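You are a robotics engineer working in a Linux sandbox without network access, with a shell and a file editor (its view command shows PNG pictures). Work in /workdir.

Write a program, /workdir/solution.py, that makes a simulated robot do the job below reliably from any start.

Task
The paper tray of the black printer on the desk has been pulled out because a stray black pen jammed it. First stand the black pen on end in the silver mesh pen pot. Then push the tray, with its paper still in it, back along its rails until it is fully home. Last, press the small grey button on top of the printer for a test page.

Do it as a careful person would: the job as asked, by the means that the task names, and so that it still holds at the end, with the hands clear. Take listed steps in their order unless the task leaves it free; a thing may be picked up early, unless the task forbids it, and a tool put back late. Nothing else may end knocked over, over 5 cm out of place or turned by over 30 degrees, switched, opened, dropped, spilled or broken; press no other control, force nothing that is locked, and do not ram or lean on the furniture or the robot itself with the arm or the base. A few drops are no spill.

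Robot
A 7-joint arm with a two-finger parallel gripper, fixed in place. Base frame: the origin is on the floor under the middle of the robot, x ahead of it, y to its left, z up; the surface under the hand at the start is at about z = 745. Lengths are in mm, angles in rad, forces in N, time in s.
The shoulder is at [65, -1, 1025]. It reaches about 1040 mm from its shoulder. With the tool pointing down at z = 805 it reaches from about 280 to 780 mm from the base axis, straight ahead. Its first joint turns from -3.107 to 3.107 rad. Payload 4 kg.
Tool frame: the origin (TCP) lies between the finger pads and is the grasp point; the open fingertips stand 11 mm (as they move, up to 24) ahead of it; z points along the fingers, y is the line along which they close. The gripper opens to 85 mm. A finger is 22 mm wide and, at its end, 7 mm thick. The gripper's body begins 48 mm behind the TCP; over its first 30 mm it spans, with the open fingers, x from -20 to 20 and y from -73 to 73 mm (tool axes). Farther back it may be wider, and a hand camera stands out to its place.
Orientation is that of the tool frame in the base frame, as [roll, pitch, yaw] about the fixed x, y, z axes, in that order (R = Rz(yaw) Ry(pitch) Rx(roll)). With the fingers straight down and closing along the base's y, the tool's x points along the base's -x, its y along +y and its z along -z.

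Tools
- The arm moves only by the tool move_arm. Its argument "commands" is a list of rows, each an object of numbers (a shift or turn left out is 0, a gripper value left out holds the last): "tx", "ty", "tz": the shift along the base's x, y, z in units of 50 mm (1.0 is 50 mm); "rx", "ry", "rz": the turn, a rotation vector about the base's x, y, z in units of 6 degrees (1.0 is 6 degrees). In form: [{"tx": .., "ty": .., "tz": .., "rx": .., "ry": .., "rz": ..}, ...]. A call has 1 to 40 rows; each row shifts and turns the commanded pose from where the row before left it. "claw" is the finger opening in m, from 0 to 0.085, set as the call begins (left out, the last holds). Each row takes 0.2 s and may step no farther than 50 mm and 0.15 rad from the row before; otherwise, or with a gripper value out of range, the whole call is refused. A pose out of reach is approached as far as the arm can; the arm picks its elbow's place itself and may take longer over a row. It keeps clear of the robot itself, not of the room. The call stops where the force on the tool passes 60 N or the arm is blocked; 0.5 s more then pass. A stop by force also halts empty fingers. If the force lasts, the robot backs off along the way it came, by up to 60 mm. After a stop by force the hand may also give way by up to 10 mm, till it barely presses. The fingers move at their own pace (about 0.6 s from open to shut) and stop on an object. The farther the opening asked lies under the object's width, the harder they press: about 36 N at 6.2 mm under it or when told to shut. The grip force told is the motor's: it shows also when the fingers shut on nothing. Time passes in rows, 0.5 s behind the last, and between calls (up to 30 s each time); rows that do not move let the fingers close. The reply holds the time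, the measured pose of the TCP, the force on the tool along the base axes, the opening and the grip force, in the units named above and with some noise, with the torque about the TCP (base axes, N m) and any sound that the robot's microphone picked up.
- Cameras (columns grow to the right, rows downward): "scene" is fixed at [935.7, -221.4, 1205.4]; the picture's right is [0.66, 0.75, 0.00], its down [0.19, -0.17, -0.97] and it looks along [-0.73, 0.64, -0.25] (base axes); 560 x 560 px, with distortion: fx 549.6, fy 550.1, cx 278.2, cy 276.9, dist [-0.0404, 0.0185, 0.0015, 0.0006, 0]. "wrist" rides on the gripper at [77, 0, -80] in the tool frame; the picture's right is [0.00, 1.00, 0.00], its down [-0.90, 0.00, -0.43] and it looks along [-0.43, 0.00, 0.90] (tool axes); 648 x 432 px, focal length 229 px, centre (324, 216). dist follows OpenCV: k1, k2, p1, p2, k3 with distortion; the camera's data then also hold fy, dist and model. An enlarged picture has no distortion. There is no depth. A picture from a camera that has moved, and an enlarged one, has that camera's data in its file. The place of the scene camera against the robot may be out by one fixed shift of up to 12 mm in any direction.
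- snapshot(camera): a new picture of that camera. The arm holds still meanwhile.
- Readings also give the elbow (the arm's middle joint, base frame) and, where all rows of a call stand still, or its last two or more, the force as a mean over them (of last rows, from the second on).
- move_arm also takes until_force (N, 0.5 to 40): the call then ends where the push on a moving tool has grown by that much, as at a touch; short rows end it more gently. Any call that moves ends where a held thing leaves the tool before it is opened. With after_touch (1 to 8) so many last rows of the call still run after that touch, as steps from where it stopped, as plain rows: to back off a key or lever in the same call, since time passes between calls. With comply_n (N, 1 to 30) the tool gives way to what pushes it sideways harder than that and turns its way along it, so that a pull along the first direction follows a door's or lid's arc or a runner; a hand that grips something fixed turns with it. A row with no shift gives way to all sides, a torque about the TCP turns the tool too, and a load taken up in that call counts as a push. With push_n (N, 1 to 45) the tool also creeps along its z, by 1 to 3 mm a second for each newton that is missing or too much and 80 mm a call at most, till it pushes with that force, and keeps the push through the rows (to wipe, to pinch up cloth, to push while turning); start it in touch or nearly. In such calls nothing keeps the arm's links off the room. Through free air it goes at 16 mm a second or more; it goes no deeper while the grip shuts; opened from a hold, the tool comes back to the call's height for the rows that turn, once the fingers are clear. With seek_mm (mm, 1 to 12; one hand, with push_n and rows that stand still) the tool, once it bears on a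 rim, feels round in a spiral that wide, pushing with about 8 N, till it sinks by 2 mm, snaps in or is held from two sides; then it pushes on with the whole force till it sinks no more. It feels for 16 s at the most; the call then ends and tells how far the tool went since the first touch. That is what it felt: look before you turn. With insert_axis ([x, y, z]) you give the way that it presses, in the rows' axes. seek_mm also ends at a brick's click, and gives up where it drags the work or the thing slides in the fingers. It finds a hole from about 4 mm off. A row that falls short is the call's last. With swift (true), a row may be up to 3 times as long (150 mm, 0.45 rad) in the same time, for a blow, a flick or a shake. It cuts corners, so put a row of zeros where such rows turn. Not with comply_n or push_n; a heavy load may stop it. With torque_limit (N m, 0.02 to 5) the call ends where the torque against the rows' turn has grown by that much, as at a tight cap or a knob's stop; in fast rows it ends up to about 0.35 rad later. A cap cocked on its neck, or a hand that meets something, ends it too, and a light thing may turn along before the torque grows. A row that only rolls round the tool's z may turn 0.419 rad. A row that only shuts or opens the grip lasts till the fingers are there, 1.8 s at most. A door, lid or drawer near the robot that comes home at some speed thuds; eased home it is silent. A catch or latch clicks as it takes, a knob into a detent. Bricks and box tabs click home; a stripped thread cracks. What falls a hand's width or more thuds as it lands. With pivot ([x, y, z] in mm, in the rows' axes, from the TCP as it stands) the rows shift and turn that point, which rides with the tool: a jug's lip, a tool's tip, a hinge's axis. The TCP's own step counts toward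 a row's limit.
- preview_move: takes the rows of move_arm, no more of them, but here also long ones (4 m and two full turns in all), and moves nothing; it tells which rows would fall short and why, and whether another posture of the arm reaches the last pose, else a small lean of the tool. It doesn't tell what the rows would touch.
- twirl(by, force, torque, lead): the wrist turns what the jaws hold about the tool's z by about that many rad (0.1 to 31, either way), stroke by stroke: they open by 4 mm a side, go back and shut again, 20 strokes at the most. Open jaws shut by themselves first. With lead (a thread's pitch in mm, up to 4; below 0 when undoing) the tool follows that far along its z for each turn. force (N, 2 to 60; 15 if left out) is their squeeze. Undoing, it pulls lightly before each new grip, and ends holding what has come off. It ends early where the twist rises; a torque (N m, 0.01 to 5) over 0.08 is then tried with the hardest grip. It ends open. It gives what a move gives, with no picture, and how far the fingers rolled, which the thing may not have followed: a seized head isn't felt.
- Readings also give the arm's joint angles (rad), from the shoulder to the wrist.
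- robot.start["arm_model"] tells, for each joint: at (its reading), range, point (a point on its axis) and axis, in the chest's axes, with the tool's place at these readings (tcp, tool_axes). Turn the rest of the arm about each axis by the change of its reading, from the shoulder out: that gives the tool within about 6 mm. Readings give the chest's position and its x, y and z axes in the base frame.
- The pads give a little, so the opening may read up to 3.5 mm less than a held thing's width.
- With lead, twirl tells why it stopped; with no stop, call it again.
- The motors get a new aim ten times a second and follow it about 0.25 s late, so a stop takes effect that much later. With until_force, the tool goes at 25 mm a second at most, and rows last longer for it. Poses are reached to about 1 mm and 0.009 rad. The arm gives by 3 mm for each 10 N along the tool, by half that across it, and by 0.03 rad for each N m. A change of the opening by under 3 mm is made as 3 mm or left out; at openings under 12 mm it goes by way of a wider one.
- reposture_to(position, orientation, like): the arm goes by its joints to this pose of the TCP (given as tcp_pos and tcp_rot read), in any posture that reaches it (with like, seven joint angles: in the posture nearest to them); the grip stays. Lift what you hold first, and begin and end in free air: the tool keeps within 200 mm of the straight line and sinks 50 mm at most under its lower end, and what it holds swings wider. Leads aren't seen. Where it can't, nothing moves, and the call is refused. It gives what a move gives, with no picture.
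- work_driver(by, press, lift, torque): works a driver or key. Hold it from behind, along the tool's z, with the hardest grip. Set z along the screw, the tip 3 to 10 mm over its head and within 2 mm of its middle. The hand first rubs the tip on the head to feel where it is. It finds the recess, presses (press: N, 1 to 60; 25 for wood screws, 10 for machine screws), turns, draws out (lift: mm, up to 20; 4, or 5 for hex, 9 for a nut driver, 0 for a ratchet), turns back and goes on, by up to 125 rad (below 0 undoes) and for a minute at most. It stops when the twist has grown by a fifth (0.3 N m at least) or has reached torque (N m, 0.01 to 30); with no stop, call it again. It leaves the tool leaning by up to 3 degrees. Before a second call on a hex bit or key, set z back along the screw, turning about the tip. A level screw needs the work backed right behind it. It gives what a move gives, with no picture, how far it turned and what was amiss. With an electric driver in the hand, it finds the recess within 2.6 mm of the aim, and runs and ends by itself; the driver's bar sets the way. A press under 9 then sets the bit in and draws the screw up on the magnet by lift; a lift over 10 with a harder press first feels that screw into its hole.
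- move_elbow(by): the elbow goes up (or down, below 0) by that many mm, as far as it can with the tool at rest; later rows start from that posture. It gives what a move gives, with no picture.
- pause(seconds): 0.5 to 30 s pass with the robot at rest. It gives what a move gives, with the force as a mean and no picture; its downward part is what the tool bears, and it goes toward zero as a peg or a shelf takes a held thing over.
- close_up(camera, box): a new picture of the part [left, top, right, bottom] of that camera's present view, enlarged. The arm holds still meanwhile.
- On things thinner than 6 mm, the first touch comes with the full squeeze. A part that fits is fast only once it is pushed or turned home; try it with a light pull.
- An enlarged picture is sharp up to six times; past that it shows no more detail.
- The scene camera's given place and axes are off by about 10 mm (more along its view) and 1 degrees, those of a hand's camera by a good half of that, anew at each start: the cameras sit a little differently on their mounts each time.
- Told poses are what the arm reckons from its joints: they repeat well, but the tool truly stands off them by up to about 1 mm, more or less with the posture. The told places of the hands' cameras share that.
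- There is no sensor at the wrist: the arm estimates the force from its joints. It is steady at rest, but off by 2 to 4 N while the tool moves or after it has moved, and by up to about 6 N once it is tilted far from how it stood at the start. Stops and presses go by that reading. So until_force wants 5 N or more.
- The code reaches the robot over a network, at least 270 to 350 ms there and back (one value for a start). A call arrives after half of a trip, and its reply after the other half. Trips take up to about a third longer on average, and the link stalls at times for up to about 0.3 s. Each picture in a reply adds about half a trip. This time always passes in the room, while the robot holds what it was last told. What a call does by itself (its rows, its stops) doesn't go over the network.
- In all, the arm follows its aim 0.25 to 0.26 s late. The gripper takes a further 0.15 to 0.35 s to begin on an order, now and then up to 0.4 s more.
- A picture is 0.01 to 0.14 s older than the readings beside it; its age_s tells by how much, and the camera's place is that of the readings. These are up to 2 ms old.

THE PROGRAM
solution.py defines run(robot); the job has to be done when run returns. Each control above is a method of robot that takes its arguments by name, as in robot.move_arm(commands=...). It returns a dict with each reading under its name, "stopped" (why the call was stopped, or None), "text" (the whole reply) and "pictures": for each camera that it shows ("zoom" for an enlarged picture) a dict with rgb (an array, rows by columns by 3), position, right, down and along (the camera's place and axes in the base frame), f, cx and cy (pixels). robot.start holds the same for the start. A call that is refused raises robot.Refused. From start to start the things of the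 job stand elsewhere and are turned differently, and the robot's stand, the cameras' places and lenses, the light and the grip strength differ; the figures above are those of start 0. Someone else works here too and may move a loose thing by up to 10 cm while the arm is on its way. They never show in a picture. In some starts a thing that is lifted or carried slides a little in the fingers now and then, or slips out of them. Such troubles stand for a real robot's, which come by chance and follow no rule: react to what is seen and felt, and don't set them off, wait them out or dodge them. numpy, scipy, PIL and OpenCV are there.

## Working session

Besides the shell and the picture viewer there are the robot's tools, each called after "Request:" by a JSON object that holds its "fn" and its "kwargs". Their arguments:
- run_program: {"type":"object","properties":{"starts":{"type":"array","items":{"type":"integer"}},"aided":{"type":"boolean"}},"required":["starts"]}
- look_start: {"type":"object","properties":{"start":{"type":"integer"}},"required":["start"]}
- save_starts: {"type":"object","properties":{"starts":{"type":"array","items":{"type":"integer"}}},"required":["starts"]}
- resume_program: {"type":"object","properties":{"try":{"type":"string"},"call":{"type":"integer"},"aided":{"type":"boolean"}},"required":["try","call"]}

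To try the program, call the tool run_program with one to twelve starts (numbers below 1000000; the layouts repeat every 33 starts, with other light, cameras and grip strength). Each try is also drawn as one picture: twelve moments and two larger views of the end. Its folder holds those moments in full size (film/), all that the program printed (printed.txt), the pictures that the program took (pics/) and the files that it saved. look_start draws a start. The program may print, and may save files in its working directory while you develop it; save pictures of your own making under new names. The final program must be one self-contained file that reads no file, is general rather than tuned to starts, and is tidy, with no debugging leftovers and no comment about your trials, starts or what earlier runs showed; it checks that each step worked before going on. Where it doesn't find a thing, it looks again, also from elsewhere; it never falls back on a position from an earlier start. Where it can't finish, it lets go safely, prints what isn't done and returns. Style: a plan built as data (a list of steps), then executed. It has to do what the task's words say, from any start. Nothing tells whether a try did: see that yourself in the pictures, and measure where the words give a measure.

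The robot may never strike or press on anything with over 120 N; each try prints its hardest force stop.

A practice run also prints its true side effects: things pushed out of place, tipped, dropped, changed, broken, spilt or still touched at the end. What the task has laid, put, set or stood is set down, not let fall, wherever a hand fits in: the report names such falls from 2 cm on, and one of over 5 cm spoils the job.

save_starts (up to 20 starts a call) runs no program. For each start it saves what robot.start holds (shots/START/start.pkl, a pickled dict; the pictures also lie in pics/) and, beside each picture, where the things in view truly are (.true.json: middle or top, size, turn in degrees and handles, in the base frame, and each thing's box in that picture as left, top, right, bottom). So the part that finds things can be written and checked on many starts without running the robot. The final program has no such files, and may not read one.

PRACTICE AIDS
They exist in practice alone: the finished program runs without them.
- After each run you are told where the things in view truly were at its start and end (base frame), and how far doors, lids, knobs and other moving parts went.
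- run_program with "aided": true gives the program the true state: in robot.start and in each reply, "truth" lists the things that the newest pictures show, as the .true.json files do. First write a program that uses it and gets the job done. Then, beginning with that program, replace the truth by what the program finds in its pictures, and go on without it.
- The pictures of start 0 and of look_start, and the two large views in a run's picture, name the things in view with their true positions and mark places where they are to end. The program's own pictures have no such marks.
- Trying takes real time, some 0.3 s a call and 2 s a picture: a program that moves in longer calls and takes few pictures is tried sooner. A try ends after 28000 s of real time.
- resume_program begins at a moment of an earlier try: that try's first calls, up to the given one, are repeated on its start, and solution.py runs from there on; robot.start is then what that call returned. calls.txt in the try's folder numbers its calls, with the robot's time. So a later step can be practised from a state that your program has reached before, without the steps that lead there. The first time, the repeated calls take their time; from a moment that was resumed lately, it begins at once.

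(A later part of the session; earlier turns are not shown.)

```bash
cd /workdir && cat dev/d_plan.py
```

```text
# ---------------------------------------------------------------- choosing poses

Grasp = namedtuple("Grasp", "pose opening grip along length")


def pen_points(grasp):
    """Points along the held pen from its top to its foot, in the tool frame."""
    return grasp.grip + np.linspace(grasp.length - PEN_LENGTH, grasp.length, 15)[:, None] * grasp.along


def cheapest(options):
    """The choice of the cheapest (cost, choice), or None."""
    return min(options, key=lambda option: option[0], default=(0, None))[1]


def grasps(arm, clearance, pen):
    """Ways to take the pen near one end, with the fingers tipped towards the other, as (cost, grasp)."""
    holds = [(35, 45), (25, 45), (45, 45), (15, 45), (35, 38), (25, 38), (45, 38), (35, 30), (45, 30)]
    for opening in (28, 20):
        fingers, body = finger_points(opening), body_points(opening)
        for sign, (pitch, offset), roll in itertools.product((1, -1), holds, (0, -5, 5)):
            along = sign * pen.axis
            R = leaning(along, np.radians(pitch), np.radians(roll))
            grip = pen.centre - offset * along
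            down = np.cross(along, R[:, 1])
            p = grip - R @ CORNER
            pose = Pose(p + down * (pen.floor + 0.5 - (p + fingers @ R.T)[:, 2].min()) / down[2], R)
            ease = min(arm.ease(pose), arm.ease(shifted(pose, HOVER * UP)))
            near, far = clearance(placed(pose, fingers)), clearance(placed(pose, body))
            if ease > 0 and near > 2.5 and far > 6:
                cost = (2 * (1 - ease) + abs(pitch - 33) / 15 + abs(roll) / 5 + (45 - offset) / 12
                        + (28 - opening) / 8 + max(0, 8 - near) / 3 + max(0, 18 - far) / 6)
                yield cost, Grasp(pose, opening, (grip - pose.p) @ R, along @ R, offset + PEN_LENGTH / 2)


def rakes(arm, clearance, pen, goal):
    """Ways to pull the pen towards the goal with the shut fingertips, as (cost, (pose, pull))."""
    across = np.cross(pen.axis, UP)
    across *= np.sign((goal - pen.centre) @ across)
    fingers, body = finger_points(0), body_points(0)
    for offset, beyond in itertools.product((0, -25, 25, -45, 45), (17, 12, 4)):
        spot = at_height(pen.centre + offset * pen.axis - beyond * across, pen.floor + (1 if beyond > 10 else 9))
        for pitch, swing, spin in itertools.product((0.15, 0.4, 0.65, 0.9), (0, -0.6, 0.6), (0, -1, 1, -1.7, 1.7)):
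            R = arm.spun(spot, unit(np.tan(pitch) * turn(UP, swing) @ arm.outward(spot) - UP), spin).R
            tips = fingers @ R.T
            lowest = tips[tips[:, 2] < tips[:, 2].min() + 3].mean(axis=0)
            pose = Pose(spot - at_height(lowest, tips[:, 2].min()), R)
            ease = min(arm.ease(pose), arm.ease(shifted(pose, 30 * UP)))
            if ease < 0:
                continue
            ends = [pose, shifted(pose, RAKE * across), shifted(pose, 15 * UP)]
            near, far = (min(clearance(placed(end, points)) for end in ends) for points in (fingers, body))
            if near > 2.5 and far > 8:
                cost = (2 * (1 - ease) + abs(offset) / 25 + (17 - beyond) / 4 + pitch
                        + max(0, 6 - near) / 3 + max(0, 18 - far) / 6)
                yield cost, (pose, RAKE * across)


def placements(arm, tray, pot, grasp):
    """Poses that stand the held pen on the pot's floor, leaning away from the hand, as (cost, pose)."""
    foot, hand = pen_points(grasp)[-1], hand_points(RELEASE)
    held = np.column_stack([grasp.along, [0, 1, 0], np.cross(grasp.along, [0, 1, 0])])
    for azimuth, lean in itertools.product(np.radians(np.arange(0, 360, 10)), np.radians([9, 5])):
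        along, side = np.sin(lean) * heading(azimuth) - np.cos(lean) * UP, np.cross(-UP, heading(azimuth))
        R = np.column_stack([along, side, np.cross(along, side)]) @ held.T
        pose = Pose(at_height(pot, POT_FLOOR_Z) - R @ foot, R)
        ease = min(arm.ease(pose), arm.ease(shifted(pose, ABOVE_POT * UP)))
        room, gap = tray.distance(placed(pose, hand)).min(), pot_distance(pot, placed(pose, hand)).min()
        if ease > 0 and room > 15:
            cost = 4 * (1 - ease) + abs(arm.spin(pose) - arm.present_spin()) + max(0, 60 - room) / 10 - gap / 5
            yield cost, pose


HOVER, ABOVE_POT, RELEASE, RAKE = 60.0, 125.0, 30.0, 50.0


# ---------------------------------------------------------------- the job

class Job:
    """What is known about the things, and the steps of the plan."""

    def __init__(self, robot):
        self.robot, self.arm = robot, Arm(robot)
        self.mount = np.zeros(6)
        self.tray = self.pot = self.pen = self.grasp = self.button = None
        self.pen_in_pot = False

    # Looking and moving.

    def look(self):
        reply = self.robot.snapshot(camera="wrist")
        KEEP(self, reply)
        return Picture(reply["pictures"]["wrist"], self.mount, self.arm.pose, self.arm.width)

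    def view(self, target, distance, lean=0.2, spin=None):
        """A picture of the target from above, with the hand tipped as far as the arm needs."""
        spin = np.clip(self.arm.present_spin(), -2.2, 2.2) if spin is None else spin
        poses = [self.arm.viewing(target, distance, lean + more, spin) for more in (0, 0.1, -0.1, 0.2, -0.2, 0.35, -0.35)]
        self.travel(max(poses, key=lambda pose: min(self.arm.ease(pose), 0.7)))
        return self.look()

    def holds_pen(self):
        return self.grasp is not None and 5 < self.arm.width < 16

    def shape(self, opening=None):
        """Points on the hand and on what it holds, in the tool frame."""
        hand = hand_points(self.arm.width if opening is None else opening)
        return np.vstack([hand, pen_points(self.grasp)]) if self.holds_pen() else hand

    def clearance(self, points):
        """The least distance of the points from the tray, the printer and the pot."""
        if self.tray is None:
            return points[..., 2].min() - BUTTON_Z
        nearest = self.tray.distance(points).min()
        return nearest if self.pot is None else min(nearest, pot_distance(self.pot, points, self.pen_in_pot).min())

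    def travel(self, goal, opening=None):
        """Go to the goal by the lowest way that keeps the hand and the pen clear."""
        arm, shape = self.arm, self.shape(opening)
        if self.clearance(placed(arm.pose, shape)) > 60 and arm.pose.p[2] > BUTTON_Z:
            arm.settle()
        start = arm.pose
        room = min(25, self.clearance(placed(start, shape)), self.clearance(placed(goal, shape))) - 2
        ease = min(0.1, arm.ease(start), arm.ease(goal)) - 0.1
        for height, back in sorted(itertools.product(DESK_Z + np.arange(120, 400, 40), (0, 40, 90, 160)), key=sum):
            way = [arm.drawn_up(start, height, back), arm.drawn_up(goal, height, back), goal]
            poses = arm.route(way, 15)
            if (min(map(arm.ease, poses)) > ease
                    and self.clearance(np.vstack([placed(pose, shape) for pose in poses])) > room):
                claw = {} if opening is None else {"claw": opening / 1000}
                LOG(f"travel {height} {back} room {room:.0f}")
                return arm.go(*way, step=20 if self.holds_pen() else 35, **claw)
        raise Failure("there is no free way")

    def places_round(self, near, radius):
        """Places on the desk all round the robot, those near the given point first."""
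        ring = [at_height(self.arm.shoulder + radius * heading(a), DESK_Z) for a in np.radians(np.arange(-120, 121, 40))]
        return sorted(ring, key=lambda place: np.linalg.norm(level(place - near)))

    def paper_middle(self):
        return self.tray.world([0, self.tray.face / 2 - 5, PAPER_Z])

    # The tray and the pot.

    def tray_pictures(self):
        """Pictures in which to seek the tray: those of the start, then new ones from all round."""
        start = self.robot.start
        yield [Picture(start["pictures"]["scene"]), Picture(start["pictures"]["wrist"], None, self.arm.pose)]
        for place in self.places_round(self.arm.pose.p, 520):
            yield [self.view(place, 520, 0.3, 0.0)]

    def find_tray(self):
        for pictures in self.tray_pictures():
            found = [paper for picture in pictures for paper in papers(picture, self.arm.shoulder, 950, 3.0)]
            for score, outline in sorted(found, key=lambda paper: -paper[0])[:3]:
                middle = outline.mean(axis=0)
                if score > 0.7 and np.linalg.norm(level(middle - self.arm.shoulder)) < 850:
                    for spin in (np.sign(self.arm.present_spin()) * 1.6, 0.0):
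                        self.tray = rough_tray(self.view(middle, 400, 0.3, spin), middle)
                        if self.tray is not None:
                            return
        raise Failure("the tray is not in sight")

    def measure_tray(self):
        """Fit the tray and the hand camera's mount to pictures from several sides."""
        side = 1 if self.arm.present_spin() > 0 else -1
        pictures = []
        for distance, lean, spin in ((380, 0.3, 1.6), (330, 0.25, 0.0), (340, 0.25, -1.5), (330, 0.55, 0.7)):
            pictures.append(self.view(self.paper_middle(), distance, lean, side * spin))
        fit = fit_tray(pictures, self.tray)
        if fit is None:
            raise Failure("the tray's edges do not fit")
        self.tray, self.mount = fit
        LOG(f"tray {self.tray.values.round(3)} mount {self.mount.round(3)}")

    def find_pot(self):
        """Look for the pot where it last stood, or else from the tray outwards."""
        front = self.tray.world([0, -150, DESK_Z])
        places = [front] + self.places_round(front, 430)
        for place in places if self.pot is None else [self.pot] + places:
            pot = pot_in(self.view(at_height(place, POT_RIM_Z), 290), place, 260)
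            LOG(f"pot {pot}")
            if pot is not None:
                self.pot = pot
                return
        raise Failure("the pen pot is not in sight")

    def look_into_pot(self):
        """Place the pot anew from close above; returns the picture."""
        for _ in range(3):
            picture = self.view(at_height(self.pot, POT_RIM_Z), 230, 0.1)
            pot = pot_in(picture, self.pot, 130)
            LOG(f"pot {pot}")
            if pot is None:
                self.find_pot()
                continue
            moved, self.pot = np.linalg.norm(pot - self.pot), pot
            if moved < 30:
                return picture
        raise Failure("the pen pot does not stay in place")

    # The pen.

    def find_pen(self):
        """Look for the pen on the paper, in the pot and on the desk."""
        self.pen, self.pen_in_pot = None, False
        if self.holds_pen():
            self.lay_pen_down()
        self.grasp = None
        middle = self.paper_middle()
        between = at_height((middle + self.pot) / 2, DESK_Z)
        for lean, spin in ((0.25, None), (0.55, 0.0), (0.0, 0.0)):
            self.pen = lying_pen(self.view(middle, 300, lean, spin), self.tray, PAPER_Z, middle, 170)
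            if self.pen is not None:
                return
            self.pen_in_pot = pen_stands(self.look_into_pot(), self.pot)
            if self.pen_in_pot:
                return
            for place in (self.pot, between):
                self.pen = lying_pen(self.view(place, 360, lean, spin), self.tray, DESK_Z, place, 330)
                if self.pen is not None:
                    return
        raise Failure("the pen is not in sight")

    def pick_pen(self):
        arm, pen = self.arm, self.pen
        LOG(f"pen {pen} local {self.tray.local(pen.centre).round()}")
        grasp = cheapest(grasps(arm, self.clearance, pen))
        if grasp is None:
            self.rake_pen()
            raise Failure("the pen had to be pulled free first")
        LOG(f"grasp open {grasp.opening} along {grasp.along.round(2)} length {grasp.length} z {grasp.pose.R[:, 2].round(2)}")
        self.travel(shifted(grasp.pose, HOVER * UP), grasp.opening)
        seen = lying_pen(self.look(), self.tray, pen.floor, pen.centre, 150)
        LOG(f"seen {seen}")
        grip, side = placed(grasp.pose, grasp.grip), np.cross(pen.axis, UP)
        if seen is None or np.linalg.norm(seen.centre - pen.centre) > 20 or abs(seen.axis @ side) > 0.12:
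            raise Failure("the pen has moved")
        off = (seen.centre + seen.axis * ((grip - seen.centre) @ seen.axis) - grip) @ side
        if abs(off) > 5:
            raise Failure("the pen has moved")
        arm.go(shifted(grasp.pose, off * side + 14 * UP), step=15)
        above = arm.touch_down(14, 6)
        LOG(f"off {off:.1f} above {above:.1f}")
        if above < 3:
            arm.follow([shifted(arm.pose, 1.2 * UP)])
            arm.grip(0)
            self.grasp = grasp
        self.lift()
        if not self.holds_pen():
            raise Failure("the fingers missed the pen")

    def lift(self):
        """Rise from the floor, first drawing whatever lies under the printer's face out of it."""
        depth = self.tray.local(placed(self.arm.pose, self.shape()))[:, 1].max()
        out = np.clip(depth + 20 - self.tray.face, 0, 80)
        self.arm.step(8 * UP, 4 * UP - out * self.tray.inward, (HOVER - 12) * UP)

    def rake_pen(self):
        """Pull a pen that cannot be grasped where it lies towards the open."""
        pen, arm = self.pen, self.arm
        goal = self.tray.world([0, 60, 0] if pen.floor == PAPER_Z else [0, -140, 0])
        choice = cheapest(rakes(arm, self.clearance, pen, goal))
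        if choice is None:
            raise Failure("the pen is out of reach")
        pose, pull = choice
        LOG(f"rake {self.tray.local(pose.p).round()} z {pose.R[:, 2].round(2)} spin {arm.spin(pose):.1f} pull {pull.round()}")
        raised = shifted(pose, 15 * UP)
        self.travel(shifted(raised, pull + 30 * UP), 0)
        arm.go(shifted(raised, pull), raised, step=10)
        arm.feel(-19 * UP, 5, 1.0)
        arm.follow([shifted(arm.pose, 0.7 * UP)])
        arm.feel(pull, 15, 2.5)
        self.lift()

    def lay_pen_down(self):
        """Lay the held pen on the middle of the paper and let go."""
        arm, grasp, middle = self.arm, self.grasp, self.paper_middle()
        along = unit(arm.outward(middle) + self.tray.right * np.sign(self.tray.right @ arm.outward(middle)))
        R = leaning(along, np.arcsin(grasp.along[2]))
        grip = middle + PEN_RADIUS * UP - 45 * along - 20 * self.tray.inward
        self.travel(Pose(grip - R @ grasp.grip + HOVER * UP, R))
        arm.touch_down(HOVER, 8, 2.0)
        arm.follow([shifted(arm.pose, UP)])
        arm.grip(RELEASE)
        self.grasp = None
        self.lift()

    def carry_pen(self):
        """Bring the pen over the pot, and see how it sits in the fingers."""
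        if not self.holds_pen():
            raise Failure("the pen has slipped out")
        picture, grasp = self.look_into_pot(), self.grasp
        end = barrel_end(picture, pen_points(grasp)[-1], grasp.along)
        LOG(f"barrel end {end}")
        if not self.holds_pen():
            raise Failure("the pen has slipped out")

    def lower_pen(self):
        """Lower the pen until its foot rests on the pot's floor."""
        arm = self.arm
        pose = cheapest(placements(arm, self.tray, self.pot, self.grasp))
        if pose is None:
            raise Failure("the pot is out of reach")
        above = shifted(pose, ABOVE_POT * UP)
        self.travel(above)
        entered = arm.feel(-45 * UP, 7, 3.0) < 5
        pot = pot_in(self.look(), self.pot, 130)
        LOG(f"entered {entered} pot {pot}")
        if entered and pot is not None and np.linalg.norm(pot - self.pot) < 12:
            arm.feel(-55 * UP, 7, 3.0)
            left = arm.touch_down(arm.pose.p[2] - pose.p[2], 20)
            LOG(f"left {left:.1f}")
            KEEP(self)
            if left < 20 and self.holds_pen():
                return
        arm.go(above, step=15)
        raise Failure("the pen did not reach the pot's floor")

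    def release_pen(self):
        arm = self.arm
        arm.follow([shifted(arm.pose, 1.5 * UP)])
        arm.grip(RELEASE)
        self.grasp = None
        arm.step(20 * UP - 40 * arm.pose.R[:, 2], 90 * UP, step=15)
        self.pen_in_pot = True
        if not pen_stands(self.look_into_pot(), self.pot):
            raise Failure("the pen does not stand in the pot")

    # The tray and the button.

    def pushing(self, y, pitch):
        """The pose with the back of the shut fingers against the handle, which is at y."""
        R = leaning(-self.tray.inward, -pitch)
        return Pose(self.tray.world([0, y, HANDLE_Z]) - R @ (CORNER - [0, 0, 11]), R)

    def push_tray(self):
        arm, hand = self.arm, hand_points(0)
        home = self.tray.face + HANDLE_HOME
        starts = [self.pushing(HANDLE_FRONT - 12, pitch) for pitch in (0.1, 0.0, -0.1, -0.2, -0.3)]
        starts += [self.pushing(HANDLE_FRONT - 12, 0.38)]
        starts = starts[::-1] if home < HANDLE_FRONT + 60 else starts
        self.travel(max(starts, key=lambda pose: min(pot_distance(self.pot, placed(pose, hand), True).min(), 20)), 0)
        for force in (22, 42):
            if arm.follow(arm.route([self.pushing(home - 7, 0.38)], 5), until_force=force):
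                break
        for force in (20, 40):
            arm.feel(14 * self.tray.inward, force, 0.5)
            reached = self.tray.local(placed(arm.pose, CORNER - [0, 0, 11]))[1]
            LOG(f"reached {reached - home:.1f}")
            if reached > home - 1:
                break
        self.tray = self.tray.pushed(max(reached - HANDLE_FRONT, 0))
        arm.step(-40 * self.tray.inward, step=15)
        if abs(reached - home) > 4:
            raise Failure("the tray is not home")

    def find_button(self):
        expected = self.tray.world([BUTTON_X, self.tray.face + BUTTON_BEHIND, BUTTON_Z])
        for distance, lean, spin in ((200, 0.6, 0.0), (240, 0.45, 0.8), (240, 0.45, -0.8)):
            picture = self.view(expected, distance, lean, spin)
            self.button = button_in(picture, expected)
            LOG(f"button {self.button} expected {expected.round(1)}")
            if self.button is not None:
                if tray_lamp_lit(picture, self.tray, self.button):
                    raise Failure("the printer still shows the tray as open")
                return
        raise Failure("the button is not in sight")

    def press_button(self):
        arm = self.arm
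        axes = [leaning(arm.outward(self.button), pitch) for pitch in np.radians(np.arange(15, 60, 5))]
        poses = [Pose(self.button - R @ CORNER, R) for R in axes]
        pose = max(poses, key=lambda pose: min(arm.ease(shifted(pose, 30 * UP)), 0.3))
        for force in (10, 25, 40):
            self.travel(shifted(pose, 30 * UP), 0)
            arm.go(shifted(pose, 5 * UP), step=10)
            arm.feel(-(9 + force / 2) * UP, force, 0.75)
            clicked = "click" in (arm.state.get("heard") or "")
            arm.step(30 * UP)
            printed = page_printed(self.view(self.button, 200, 0.6, 0.0), self.tray)
            LOG(f"clicked {clicked} printed {printed}")
            if clicked or printed:
                return
        raise Failure("the button did not click")

    def move_clear(self):
        """Let go of the pen if it is still held, and rise clear of everything."""
        if self.holds_pen():
            self.lay_pen_down()
        place = self.arm.shoulder + 380 * self.arm.outward(self.arm.pose.p)
        self.travel(self.arm.spun(at_height(place, BUTTON_Z + 150), -UP, np.clip(self.arm.present_spin(), -2, 2)))


HANDLE_HOME = -30.3


# ---------------------------------------------------------------- the plan

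Step = namedtuple("Step", "name action back_to tries wanted")


def always(job):
    return True


def pen_is_out(job):
    return not job.pen_in_pot


PLAN = [
    Step("find the tray", Job.find_tray, "find the tray", 2, always),
    Step("measure the tray", Job.measure_tray, "find the tray", 3, always),
    Step("find the pen pot", Job.find_pot, "find the pen pot", 2, always),
    Step("find the pen", Job.find_pen, "find the pen", 3, always),
    Step("pick up the pen", Job.pick_pen, "find the pen", 10, pen_is_out),
    Step("carry the pen to the pot", Job.carry_pen, "find the pen", 6, pen_is_out),
    Step("stand the pen on the pot's floor", Job.lower_pen, "carry the pen to the pot", 6, pen_is_out),
    Step("let go of the pen", Job.release_pen, "find the pen", 4, pen_is_out),
    Step("push the tray home", Job.push_tray, "push the tray home", 3, always),
    Step("find the button", Job.find_button, "push the tray home", 3, always),
    Step("press the button", Job.press_button, "find the button", 2, always),
]


def run(robot):
    job, names = Job(robot), [step.name for step in PLAN]
    failures, index = dict.fromkeys(names, 0), 0
    while index < len(PLAN):
        step = PLAN[index]
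        LOG("== " + step.name)
        try:
            if step.wanted(job):
                step.action(job)
            index += 1
        except (Failure, robot.Refused) as trouble:
            print(f"Could not {step.name}: {trouble}.")
            failures[step.name] += 1
            if failures[step.name] >= step.tries:
                break
            index = names.index(step.back_to)
    try:
        job.move_clear()
    except (Failure, robot.Refused) as trouble:
        print(f"Could not move clear: {trouble}.")
    print("Not done: " + ", ".join(names[index:]) + "." if index < len(PLAN) else "The job is done.")
```

```bash
cd /workdir && cat dev/b_vision.py dev/c_vision.py
```

```text
# ---------------------------------------------------------------- pictures

class Picture:
    """A picture with its camera. `mount` is the camera's shift and turn off its told place."""

    def __init__(self, data, mount=None, hand=None, opening=OPEN):
        self.data, self.hand, self.opening = data, hand, opening
        self.rgb = np.asarray(data["rgb"], np.float32)
        self.level = np.percentile(self.rgb.max(axis=2), 90)
        self.remount(np.zeros(6) if mount is None else mount)
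        self.free = np.full(self.rgb.shape[:2], 255, np.uint8)
        if hand is not None:
            self.hide_hand()

    def remount(self, mount):
        told = np.column_stack([self.data[key] for key in ("right", "down", "along")])
        self.position = self.data["position"] + told @ mount[:3]
        self.axes = told @ Rotation.from_rotvec(mount[3:]).as_matrix()

    def hide_hand(self):
        half = self.opening / 2
        tip = TIP - 13 * (self.opening / OPEN) ** 3
        parts = [box_edges((-13, 13), (half - 1.5, half + 15), (-24, tip + 2), 50),
                 np.vstack([box_edges((-22, 22), (half - 1.5, half + 32), (-42, tip - 38), 50),
                            box_edges((-22, 22), (8, 76), (-75, -60), 80)])]
        for part, side in itertools.product(parts, (1, -1)):
            corners = self.pixels(placed(self.hand, part * [1, side, 1]))
            cv2.fillConvexPoly(self.free, cv2.convexHull(corners.astype(np.int32)), 0)
        self.free[-self.free.shape[0] // 10:] = 0

    def pixels(self, points):
        seen = (np.asarray(points, float) - self.position) @ self.axes
        depth = np.maximum(seen[..., 2], 1.0)
        x, y = np.clip(seen[..., 0] / depth, -9, 9), np.clip(seen[..., 1] / depth, -9, 9)
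        if "dist" in self.data:
            k1, k2, p1, p2, k3 = self.data["dist"]
            r = np.minimum(x * x + y * y, 1.0)
            gain = 1 + r * (k1 + r * (k2 + r * k3))
            x, y = (x * gain + 2 * p1 * x * y + p2 * (r + 2 * x * x),
                    y * gain + 2 * p2 * x * y + p1 * (r + 2 * y * y))
        f = self.data["f"]
        return np.stack([f * x + self.data["cx"] - CENTRE, self.data.get("fy", f) * y + self.data["cy"] - CENTRE], -1)

    def sample(self, points):
        """Colours at a two-dimensional array of points, and where these are in view."""
        where = self.pixels(points).astype(np.float32)
        return (cv2.remap(self.rgb, where, None, cv2.INTER_LINEAR),
                cv2.remap(self.free, where, None, cv2.INTER_LINEAR) > 250)

    def rays(self, points):
        """Directions to the points in the camera's own axes."""
        return unit((points - self.position) @ self.axes)

    def hits(self, rays, z):
        """Where rays in the camera's axes meet the height z."""
        directions = rays @ self.axes.T
        return self.position + directions * ((z - self.position[2]) / directions[..., 2])[..., None]


CENTRE = 0.5


def grid(origin, a, b, a_values, b_values):
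    """Points origin + i a + j b, with i along the columns and j along the rows."""
    return origin + np.asarray(a_values)[None, :, None] * a + np.asarray(b_values)[:, None, None] * b


def level_map(picture, centre, z, half, step):
    """The picture laid onto the height z: points, colours, and where they are in view."""
    values = np.arange(-half, half + step / 2, step)
    points = grid(at_height(centre, z), heading(0), heading(np.pi / 2), values, values)
    return (points, *picture.sample(points))


def disc(radius):
    return cv2.getStructuringElement(cv2.MORPH_ELLIPSE, (2 * radius + 1, 2 * radius + 1))


def is_white(picture, rgb):
    brightest = rgb.max(axis=-1)
    return (rgb.min(axis=-1) > 0.7 * brightest) & (brightest > 0.45 * picture.level)


def is_dark(picture, rgb):
    return rgb.max(axis=-1) < 0.42 * picture.level


def papers(picture, centre, half, step):
    """White patches with a dark frame at the height of the tray's paper: (score, outline), best first."""
    points, rgb, seen = level_map(picture, centre, PAPER_Z, half, step)
    white = cv2.morphologyEx((is_white(picture, rgb) & seen).astype(np.uint8), cv2.MORPH_OPEN, disc(int(6 / step)))
    dark = cv2.dilate((is_dark(picture, rgb) & seen).astype(np.uint8), disc(int(np.ceil(6 / step))))
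    found = []
    for contour in cv2.findContours(white, cv2.RETR_EXTERNAL, cv2.CHAIN_APPROX_NONE)[0]:
        hull = cv2.convexHull(contour)
        area, length = cv2.contourArea(hull) * step ** 2, max(cv2.minAreaRect(hull)[1]) * step
        if not 9000 < area < 70000 or length > 330:
            continue
        columns, rows = contour[:, 0].T
        open_view = cv2.erode(seen.astype(np.uint8), disc(2))[rows, columns] > 0
        framed = dark[rows, columns][open_view].sum() / max(open_view.sum(), 0.6 * len(rows))
        if framed > 0.6:
            found.append((framed * min(1.0, area / 30000), points[hull[:, 0, 1], hull[:, 0, 0]]))
    return sorted(found, key=lambda item: -item[0])


def rough_tray(picture, centre):
    """The tray from one picture that shows all its paper, or None."""
    for _, outline in papers(picture, centre, 330, 2.0):
        (x, y), size, degrees = cv2.minAreaRect(outline[:, :2].astype(np.float32))
        options = []
        for quarter in range(4):
            inward = heading(np.radians(degrees + 90 * quarter))
            depth, width = size if quarter % 2 == 0 else size[::-1]
            beyond = grid(np.array([x, y, PAPER_Z]), inward, np.cross(inward, UP),
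                          depth / 2 + np.arange(45, 100, 5), np.arange(-100, 101, 5))
            rgb, seen = picture.sample(beyond)
            darkness = (is_dark(picture, rgb) & seen).sum() / max(seen.sum(), 60)
            front = np.array([x, y, 0]) - inward * depth / 2
            lintel = picture.hits(picture.rays(at_height(front + inward * depth, PAPER_Z)), SLOT_Z)
            if abs(width - 2 * PAPER_HALF) < 20:
                yaw = np.radians(degrees + 90 * quarter - 90)
                options.append((darkness, Tray(front[0], front[1], yaw, (lintel - front) @ inward)))
        options.sort(key=lambda item: -item[0])
        if options and options[0][0] > 0.85 and all(other[0] < options[0][0] - 0.15 for other in options[1:]):
            return options[0][1]
    return None


def tray_edges(tray):
    """The paper's edges and the lintel above it, as (axis across the edge, sign outward, place, height)."""
    return [(0, -1, -PAPER_HALF, PAPER_Z), (0, 1, PAPER_HALF, PAPER_Z), (1, -1, 0.0, PAPER_Z), (1, 1, tray.face, SLOT_Z)]


def edge_rays(picture, tray, search):
    """For each of the tray's edges, rays to where the paper ends in the picture."""
    camera, found = tray.local(picture.position), []
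    offsets = np.arange(-search, search, 0.25)
    for axis, sign, place, z in tray_edges(tray):
        along = np.arange(15, tray.face - 30, 6.0) if axis == 0 else np.arange(-80, 81, 5.0)
        across = np.eye(3)[axis]
        points = tray.world(grid(place * across + z * UP, sign * across, np.eye(3)[1 - axis], offsets, along))
        rgb, seen = picture.sample(points)
        rays = []
        hidden = sign * (camera[axis] - place) > 15
        for line, profile, visible in zip(points, rgb[..., 2], seen):
            drop = np.convolve(profile, np.r_[-np.ones(6), np.ones(6)] / 6, "valid")
            at = int(np.argmax(drop)) + 6
            bright, dark = profile[max(at - 14, 0):at - 5].mean(), profile[at + 5:at + 14].mean()
            if hidden or not visible.all() or not 12 < at < len(profile) - 12 or dark > 0.45 * bright or bright < 0.25 * picture.level:
                continue
            share = np.clip((profile[at - 10:at + 10] - dark) / (bright - dark), 0, 1).sum()
            rays.append(picture.rays(line[at - 10] + (share - 0.5) * (line[1] - line[0])))
        found.append(np.array(rays).reshape(-1, 3))
    return found


def fit_tray(pictures, tray):
    """The tray and the hand camera's mount that suit all the pictures best, or None."""
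    mount = np.zeros(6)
    spread = np.array([4.0, 4.0, 7.0, 0.009, 0.009, 0.009])
    for search in (18, 8):
        rays = [edge_rays(picture, tray, search) for picture in pictures]

        def misfit(values):
            trial, errors = Tray(*values[:4]), [values[4:] / spread]
            for picture, edges in zip(pictures, rays):
                picture.remount(values[4:])
                for (axis, _, place, z), edge in zip(tray_edges(trial), edges):
                    errors.append(trial.local(picture.hits(edge, z))[:, axis] - place)
            return np.concatenate(errors)

        if min(sum(len(edges[k]) for edges in rays) for k in range(4)) < 20:
            return None
        values = least_squares(misfit, np.r_[tray.values, mount], loss="soft_l1", f_scale=0.7,
                               x_scale=np.r_[1, 1, 0.005, 1, spread / 4]).x
        error = np.median(np.abs(misfit(values)[6:]))
        tray, mount = Tray(*values[:4]), values[4:]
    DBG(error=error, n=[[len(e) for e in edges] for edges in rays])
    return (tray, mount) if error < 1.0 else None


Pen = namedtuple("Pen", "centre axis floor")


def darkness_map(rgb, usable, step):
    """From 0 to 1: how much darker than its surroundings each point of a narrow thing is."""
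    value = rgb.max(axis=-1)
    value = np.where(usable, value, np.percentile(value[usable], 70)).astype(np.float32)
    ground = cv2.morphologyEx(cv2.blur(value, (3, 3)), cv2.MORPH_CLOSE, disc(int(13 / step)))
    return (np.clip((0.75 - value / np.maximum(ground, 1)) / 0.4, 0, 1) * usable).astype(np.float32)


def fit_barrel(spots, dark, part):
    """Middle and direction of the bar that best covers the dark spots of one part."""
    middle = spots[part].mean(axis=0)
    axis = np.linalg.svd(spots[part] - middle, full_matrices=False)[2][0]
    near = np.abs((spots - middle) @ [-axis[1], axis[0]]) < 22
    near &= np.abs((spots - middle) @ axis) < BARREL_LENGTH
    spots, gain = spots[near], dark[near] - 0.5

    def place(values):
        angle = np.arctan2(axis[1], axis[0]) + values[2] / 60
        return middle + values[0] * axis + values[1] * np.array([-axis[1], axis[0]]), heading(angle)[:2]

    def loss(values):
        centre, along = place(values)
        length, width = np.abs((spots - centre) @ along), np.abs((spots - centre) @ [-along[1], along[0]])
        cover = np.clip((BARREL_LENGTH / 2 - length) / 3 + 0.5, 0, 1) * np.clip((PEN_RADIUS - width) / 2 + 0.5, 0, 1)
        return -cover @ gain + 0.002 * values[0] ** 2

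    first = min(([slide, side, 0.0] for slide in range(-40, 41, 5) for side in (-3, 0, 3)), key=loss)
    simplex = first + np.vstack([np.zeros(3), np.diag([4.0, 1.5, 1.5])])
    return place(minimize(loss, first, method="Nelder-Mead", options={"initial_simplex": simplex, "xatol": 0.05}).x)


def lying_pen(picture, tray, floor, centre, half):
    """The pen lying on the paper or on the desk (by the floor's height) near centre, or None."""
    on_paper = floor == PAPER_Z
    step = 1.0 if half < 200 else 1.5
    points, rgb, usable = level_map(picture, centre, floor + PEN_RADIUS, half, step)
    usable &= ~tray.hides(picture.position, points, 1.0 if on_paper else 3.5)
    under = tray.local(picture.hits(picture.rays(points), floor))
    if on_paper:
        usable &= (np.abs(under[..., 0]) < PAPER_HALF - 1.5) & (under[..., 1] > 1.5)
    else:
        usable &= under[..., 1] < tray.face + 20
    if usable.sum() < 2000:
        return None
    raw = darkness_map(rgb, usable, step)
    dark = cv2.morphologyEx(raw, cv2.MORPH_CLOSE, disc(int(2 / step)))
    solid = cv2.morphologyEx((dark > 0.5).astype(np.uint8), cv2.MORPH_OPEN, disc(1))
    count, labels, stats, _ = cv2.connectedComponentsWithStats(cv2.dilate(solid, disc(int(3 / step))))
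    spots, colours, best = points[usable][:, :2], rgb[usable], None
    for label in range(1, count):
        part = ((labels == label) & (solid > 0))[usable]
        if not 180 < part.sum() * step ** 2 < 2400 or np.hypot(*stats[label, 2:4]) * step > 190:
            continue
        middle, axis = fit_barrel(spots, dark[usable], part)
        length, side = np.abs((spots - middle) @ axis), (spots - middle) @ [-axis[1], axis[0]]
        inside = (length < BARREL_LENGTH / 2 - 2) & (np.abs(side) < PEN_RADIUS - 1)
        flanks = [(length < PEN_LENGTH / 2 + 10) & (np.abs(side - at) < 8) for at in (-16, 16)]
        if not inside.any() or not np.any(flanks):
            continue
        shown = inside.sum() * step ** 2 / ((BARREL_LENGTH - 4) * (2 * PEN_RADIUS - 2))
        fill = raw[usable][inside].mean()
        around = colours[flanks[0] | flanks[1]]
        if on_paper:
            alone = np.mean(around.max(axis=-1) > 1.6 * np.median(colours[inside].max(axis=-1))) > 0.8
        else:
            wood = (greyness(picture, around) < WOOD_GREY) & ~is_dark(picture, around)
            alone = wood.mean() > 0.92 and min(flank.sum() for flank in flanks) * step ** 2 > 700
        DBG(pen=(round(shown, 2), round(float(fill), 2), alone))
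        if alone and shown > (0.25 if on_paper else 0.6) and fill > 0.62 and (best is None or shown * fill > best[0]):
            best = shown * fill, Pen(at_height(middle, floor + PEN_RADIUS), at_height(axis, 0), floor)


WOOD_GREY = 0.67


def greyness(picture, rgb):
    """The share of blue, which is low on wood and high on silver and white."""
    return rgb[..., 2] / (rgb[..., 0] + 0.15 * picture.level)


def grey_map(picture, centre, z, half, step):
    """Points at the height z and their greyness, which is NaN where they are dark or out of view."""
    points, rgb, seen = level_map(picture, centre, z, half, step)
    return points, np.where(seen & ~is_dark(picture, rgb), greyness(picture, rgb), np.nan).astype(np.float32)


def ring_mean(values, seen, inner, outer, step):
    """Around each map point: the mean of the values seen in a ring, and the share of it that is seen."""
    reach = np.arange(-int(outer / step) - 1, int(outer / step) + 2) * step
    radius = np.hypot(*np.meshgrid(reach, reach))
    ring = ((radius >= inner) & (radius <= outer)).astype(np.float32)
    share = cv2.filter2D(seen.astype(np.float32), -1, ring / ring.sum(), borderType=cv2.BORDER_CONSTANT)
    total = cv2.filter2D(values * seen, -1, ring / ring.sum(), borderType=cv2.BORDER_CONSTANT)
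    return total / np.maximum(share, 0.05), share


def pot_in(picture, centre, half):
    """The middle of the pot within half of centre, from its silver rim and floor, or None."""
    step = 1.0 if half < 200 else 2.0
    points, grey = grey_map(picture, centre, POT_RIM_Z - 2, half + 50, step)
    rim = cv2.dilate(np.nan_to_num(grey), disc(1)) + 0 * grey
    votes, count = np.zeros((2, *grey.shape), np.float32)
    for spoke in circle(np.zeros(3), 0, [1 / step])[0, :, 1::-1]:
        on, beside = (np.roll(values, -np.rint(radius * spoke).astype(int), (0, 1))
                      for values, radius in ((rim, POT_RADIUS - 2), (grey, POT_RADIUS + 4)))
        votes += np.nan_to_num(np.clip((on - beside - 0.04) / 0.1, 0, 1)) * (beside < WOOD_GREY)
        count += np.isfinite(on - beside)
    score = cv2.GaussianBlur(votes / np.maximum(count, 30), (0, 0), 1.0)
    _, floor = grey_map(picture, centre, POT_FLOOR_Z, half + 50, step)
    floor, share = ring_mean(np.nan_to_num(floor), np.isfinite(floor), 0, POT_RADIUS - 12, step)
    score[((share > 0.3) & (floor < WOOD_GREY - 0.1)) | (np.linalg.norm((points - centre)[..., :2], axis=-1) > half)] = 0
    best = np.unravel_index(np.argmax(score), score.shape)
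    DBG(pot=score[best], potmap=(points, score))
    return at_height(points[best], DESK_Z) if score[best] > 0.6 else None


def circle(centre, z, radii):
    angles = np.linspace(0, 2 * np.pi, 48, endpoint=False)
    spokes = np.column_stack([np.cos(angles), np.sin(angles), 0 * angles])
    return at_height(centre, z) + np.asarray(radii, float)[:, None, None] * spokes


def pen_stands(picture, pot):
    """Whether a dark line leans from the pot's floor over its rim."""
    feet = np.vstack([circle(pot, POT_FLOOR_Z, [8, 16, 24, 31])[:, ::3].reshape(-1, 3), at_height(pot, POT_FLOOR_Z)])
    rests = circle(pot, POT_RIM_Z, [0, 15, 26, 31, 34]).reshape(-1, 3)
    along = unit(rests[None] - feet[:, None])[:, :, None]
    lines = (feet[:, None, None] + along * np.linspace(40, 122, 20)[:, None]).reshape(-1, 20, 3)
    rgb, seen = picture.sample(lines)
    around, _ = picture.sample(circle(pot, POT_RIM_Z, [45, 55]))
    dark = seen & (rgb.max(axis=-1) < 0.55 * np.median(around.max(axis=-1)))
    DBG(stands=dark.mean(axis=1).max())
    return dark.mean(axis=1).max() > 0.7


def barrel_end(picture, foot, along):
    """How far the held pen's barrel ends beyond the point foot (tool frame, along the pen), or None."""
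    places, sides = np.arange(-95.0, 45), np.arange(-22, 22.1, 0.5)
    rgb, seen = picture.sample(placed(picture.hand, grid(foot, np.eye(3)[1], along, sides, places)))
    value = rgb.max(axis=-1)
    flank = np.median(value[:, np.abs(sides) > 12], axis=1)
    clear = seen.all(axis=1) & (flank > 0.35 * picture.level)
    dark = cv2.morphologyEx((value < 0.5 * flank[:, None]).astype(np.uint8), cv2.MORPH_CLOSE, disc(4))
    width = dark[:, np.abs(sides) < 12].sum(axis=1) * 0.5
    barrel = clear & (width > 6.5) & (width < 15)
    bare = clear & (width < 6.5)
    gain = np.cumsum(barrel.astype(float) - bare)
    end = int(np.argmax(gain))
    DBG(width=np.median(width[barrel]) if barrel.any() else 0)
    return places[end] if gain[end] > 12 and bare[end + 1:end + 9].sum() > 5 else None


def button_in(picture, expected):
    """The middle of the round grey button near its expected place, or None."""
    points, rgb, seen = level_map(picture, expected, BUTTON_Z, 45, 0.5)
    value = rgb.mean(axis=-1)
    value = np.minimum(value, np.percentile(value, 96.5))
    inside, share = ring_mean(value, seen, 0, BUTTON_RADIUS, 0.5)
    around, _ = ring_mean(value, seen, BUTTON_RADIUS + 1, BUTTON_RADIUS + 6, 0.5)
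    near = np.linalg.norm(points - expected, axis=-1) < 18
    contrast = np.where(near & (share > 0.95), inside - around, 0)
    best = np.unravel_index(np.argmax(contrast), contrast.shape)
    DBG(button=contrast[best] / inside[best])
    return points[best] if contrast[best] > 0.3 * inside[best] > 0 else None


def tray_lamp_lit(picture, tray, button):
    """Whether the orange lamp behind the button, which tells of an open tray, is lit."""
    rgb, _ = picture.sample(grid(at_height(button, PILLAR_Z), tray.right, tray.inward,
                                 np.arange(-12, 13), np.arange(22, 80)))
    DBG(lamp=np.mean(rgb[..., 0] > 215))
    return np.mean(rgb[..., 0] > 215) > 0.012


def page_printed(picture, tray):
    """Whether a white page lies in the printer's output bin."""
    rgb, seen = picture.sample(tray.world(grid(BODY_Z * UP, np.eye(3)[0], np.eye(3)[1],
                                               np.arange(-70, 71, 2), tray.face + np.arange(30, 160, 2))))
    return seen.sum() > 500 and np.mean(is_white(picture, rgb)[seen]) > 0.4
```

```bash
cd /workdir && cat dev/log.py dev/x_lift.py dev/x_slip.py lg.sh shots.py ev.py qs.py
```

```text
import pickle, sys, traceback
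SHOTS = []
_F = open('log.txt', 'w')
_print = print
_D = {}
def DBG(**k):
    k.pop('potmap', None); _D.update(k)
def LOG(arm, rows=None, options=None):
    if isinstance(arm, str):
        _print('#', arm, {k: (np.round(v, 2).tolist() if k != 'n' else v) for k, v in _D.items()} or '', file=_F, flush=True); _D.clear(); return
    s = arm.state
    extra = {k: str(s[k])[:90] for k in ('stopped', 'heard') if s.get(k)}
    _print(f"  t={s['time']} n={len(rows)} {options} p={s['tcp_pos']} F={s['ft_force']} w={s['width']} g={s['finger_force']} q={np.round(s['joint angles'],2).tolist()} ez={s['elbow'][2]:.0f} {extra or ''}", file=_F, flush=True)
def KEEP(job, reply=None):
    arm = job.arm
    if reply is None and 'truth' not in arm.robot.start: return
    reply = reply or arm.robot.snapshot(camera='wrist')
    name = '_'.join(f.name for f in traceback.extract_stack()[-4:-1] if f.name not in ('look', 'view', 'run'))
    pic = dict(reply['pictures']['wrist'])
    pic['rgb'] = cv2.imencode('.png', pic['rgb'])[1]
    SHOTS.append(dict(name=name, pic=pic, pose=tuple(arm.pose), width=arm.width, truth=reply.get('truth'), mount=job.mount, tray=job.tray and job.tray.values, pot=job.pot, grasp=job.grasp and tuple(job.grasp)[1:]))
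    o = f'@ {len(SHOTS) - 1} {name} w={arm.width}'
    for t in reply.get('truth') or []:
        if t['name'] == 'pen':
            o += f" pen {t['centre']} {t['yaw']} {t['tilt']}"
            if job.grasp:
                g = job.grasp; c = (t['centre'] - arm.pose.p) @ arm.pose.R - g.grip - (g.length - 71) * g.along
                o += f" inhand along {c @ g.along:.1f} side {c[1]:.1f} out {c @ np.cross(g.along, [0, 1, 0]):.1f} tilt exp {np.degrees(np.arcsin(-(arm.pose.R @ g.along)[2])):.0f}"
        if t['name'] == 'pen pot': o += f" pot {t['centre']}"
    _print(o, file=_F, flush=True)
    pickle.dump(SHOTS, open('shots.pkl', 'wb'))
def print(*a):
    _print('!!', *a, file=_F, flush=True); _print(str(a[0])[:130])

def run(robot):
    arm = Arm.__new__(Arm); arm.robot = robot; arm.state = robot.start
    out = []
    for k in range(16):
        arm.follow([shifted(arm.pose, 5 * UP)])
        r = robot.snapshot(camera='wrist')
        t = next(t for t in r['truth'] if t['name'] == 'pen')
        out.append(f"z{arm.pose.p[2]:.0f} w{arm.width} g{arm.state['finger_force']:.0f} {(np.array(t['centre']) - arm.pose.p).round(0)[2]} t{t['tilt']}")
        if arm.width < 3: break
    _print(' | '.join(out))

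def run(robot):
    job = Job(robot)
    job.find_tray(); job.measure_tray(); job.find_pot()
    res = []
    for k in range(7):
        try:
            job.find_pen(); job.pick_pen()
            KEEP(job)
            job.travel(shifted(job.arm.pose, -150 * job.tray.inward))
            KEEP(job)
            res.append(f'ok{job.arm.width}' if job.holds_pen() else 'lost')
        except Failure as e:
            LOG(str(e)); res.append(str(e)[22:52] or str(e))
    _print(res)
# short log: lg.sh run [from] [to]
sed -E 's/ q=\[[^]]*\]//; s/np\.float64//g; s/array//g; s/([0-9]\.[0-9]{2})[0-9]+/\1/g; s/; the commanded.*//; s/the force on the tool changed by as much as was asked/force/; s/ ez=[0-9]+//' $1/log.txt | grep -v "^# travel 865.0 0 " | awk -v a="${2:-== find the pen $}" -v b="${3:-== push}" '$0~a{p=1} $0~b{p=0} p' | cut -c1-170
import pickle,sys,cv2,glob
from mont import mont
def shots(run):
    S=pickle.load(open(run+'/shots.pkl','rb'))
    for s in S: s['pic']['rgb']=cv2.imdecode(s['pic']['rgb'],1)
    return S
if __name__=='__main__':
    cols,w,names=int(sys.argv[1]),int(sys.argv[2]),sys.argv[3].split(',')
    ims=[]
    for r in sys.argv[4:]:
        for k,s in enumerate(shots(r)):
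            if names==['all'] or s['name'] in names or str(k) in names:
                i=s['pic']['rgb'].copy();cv2.putText(i,r.split('/')[-1]+' %d '%k+s['name'],(5,22),0,.7,(255,0,0),2);ims.append(i)
    mont(ims,cols,'my/a.png',w or None)
import numpy as np,pickle,json,cv2,glob,sys,time
np.set_printoptions(precision=2,suppress=True,linewidth=170)
from scipy.spatial.transform import Rotation
from shots import shots
from mont import mont
import types,os
S=types.ModuleType('S');D={}
src=''.join(open('dev/'+f).read() for f in('a_base.py','b_vision.py','c_vision.py','d_plan.py') if os.path.exists('dev/'+f))
S.DBG=lambda **k:D.update(k);S.LOG=lambda *a:None
exec(compile(src,'src','exec'),S.__dict__)
def start(s):
    d=pickle.load(open(f'shots/{s}/start.pkl','rb'));T={}
    for c in('scene','wrist'):
        for t in json.load(open(f'shots/{s}/pics/000_{c}.true.json'))['things']: T[t['name']]=t
    return d,T
def truetray(s):
    t=start(s%33)[1]['laser printer paper tray'];inward=-np.array(t['axis']);o=np.array(t['handles'][0])+47.2*inward
    return S.Tray(o[0],o[1],np.arctan2(inward[1],inward[0])-np.pi/2,199.3)
def pic(s,mount=None):
    if s['pic']['rgb'].shape[0]==s['pic']['rgb'].shape[1]: return S.Picture(s['pic'])
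    return S.Picture(s['pic'],mount,S.Pose(*s['pose']),s['width'])
def sn(r): return int(r.split('start')[-1])
from scipy.optimize import least_squares
def truemount(r):
    sh=[s for s in shots(r) if s['name'] in('tray0','tray1','tray2','hover','held')][:6];tt=truetray(sn(r));P=[pic(s) for s in sh]
    t,m=S.fit_tray(P[:3],S.rough_tray(P[0],tt.world([0,100,0])))
    for p in P:p.remount(m)
    rays=[S.edge_rays(p,t,8) for p in P]
    def mis(v):
        e=[]
        for p,E in zip(P,rays):
            p.remount(v)
            for (ax,_,pl,z),ed in zip(S.tray_edges(tt),E): e.append(tt.local(p.hits(ed,z))[:,ax]-pl)
        return np.concatenate(e)
    return least_squares(mis,m,loss='soft_l1',f_scale=.3,x_scale=[1,1,1,.003,.003,.003]).x
import re,sys,numpy as np
for r in sys.argv[1:]:
    Q=np.array([eval(m) for m in re.findall(r'q=(\[[^]]*\])',open(r+'/log.txt').read())])
    print(r[5:],'q1',Q[:,0].min(),Q[:,0].max(),'q2min',Q[:,1].min(),'q3',Q[:,2].min(),Q[:,2].max(),'n>0.9',(abs(Q[:,2])>.9).sum(),'q5',abs(Q[:,4]).max(),'q6',Q[:,5].min(),Q[:,5].max(),'q7',abs(Q[:,6]).max())
```

Request:
{"fn": "resume_program", "kwargs": {"try": "009_start2", "call": 39, "aided": true}}

```text
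start 2: the program ran to its end; ended at 102 s after 8 calls; force stops 0; side effects: none; picture: runs/010_start2/film.png
truly, at the start (base frame, mm): pen middle [385.0, 541.0, 787.0], turned -58.0 degrees; pen pot middle [350.0, 200.0, 794.0], turned 90.0 degrees; laser printer paper tray middle [390.0, 571.0, 774.0], slid to 220.0 (shut 0.0, open 246.0); laser printer print button middle [233.0, 725.0, 964.0], slid to -0.0 (shut 0.0, open 3.0)
truly, at the end (base frame, mm): pen middle [386.0, 551.0, 787.0], turned -150.0 degrees; pen pot middle [350.0, 200.0, 794.0], turned 90.0 degrees; laser printer paper tray middle [390.0, 571.0, 774.0], slid to 219.9 (shut 0.0, open 246.0); laser printer print button middle [233.0, 725.0, 964.0], slid to -0.0 (shut 0.0, open 3.0); stack of paper middle [390.0, 621.0, 776.0], turned 0.0 degrees; tape dispenser middle [100.0, 610.0, 781.0], turned 170.0 degrees; laser printer middle [390.0, 845.0, 852.0], turned 0.0 degrees; stapler arm middle [79.0, 750.0, 786.0], turned to -0.0 degrees (shut 0.0, open 9.0); stapler middle [80.0, 750.0, 761.0], turned 160.0 degrees; invoice middle [-50.0, 420.0, 746.0], turned 170.0 degrees
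truly, parts that move: laser printer paper tray slides from 0 (shut) to 246 (open) mm: 220 at the start, 219.9 to 220 on the way, 219.9 at the end; laser printer print button slides from 0 (shut) to 3 (open) mm: -0 at the start, -0 to -0 on the way, -0 at the end; stapler arm turns from 0 (shut) to 9 (open) degrees: -0 at the start, -0 to -0 on the way, -0 at the end
z814 w9.2 g29 -22.0 t0 | z820 w9.2 g29 -23.0 t0 | z825 w9.2 g0 -38.0 t0 | z826 w0.0 g22 -38.0 t0
```

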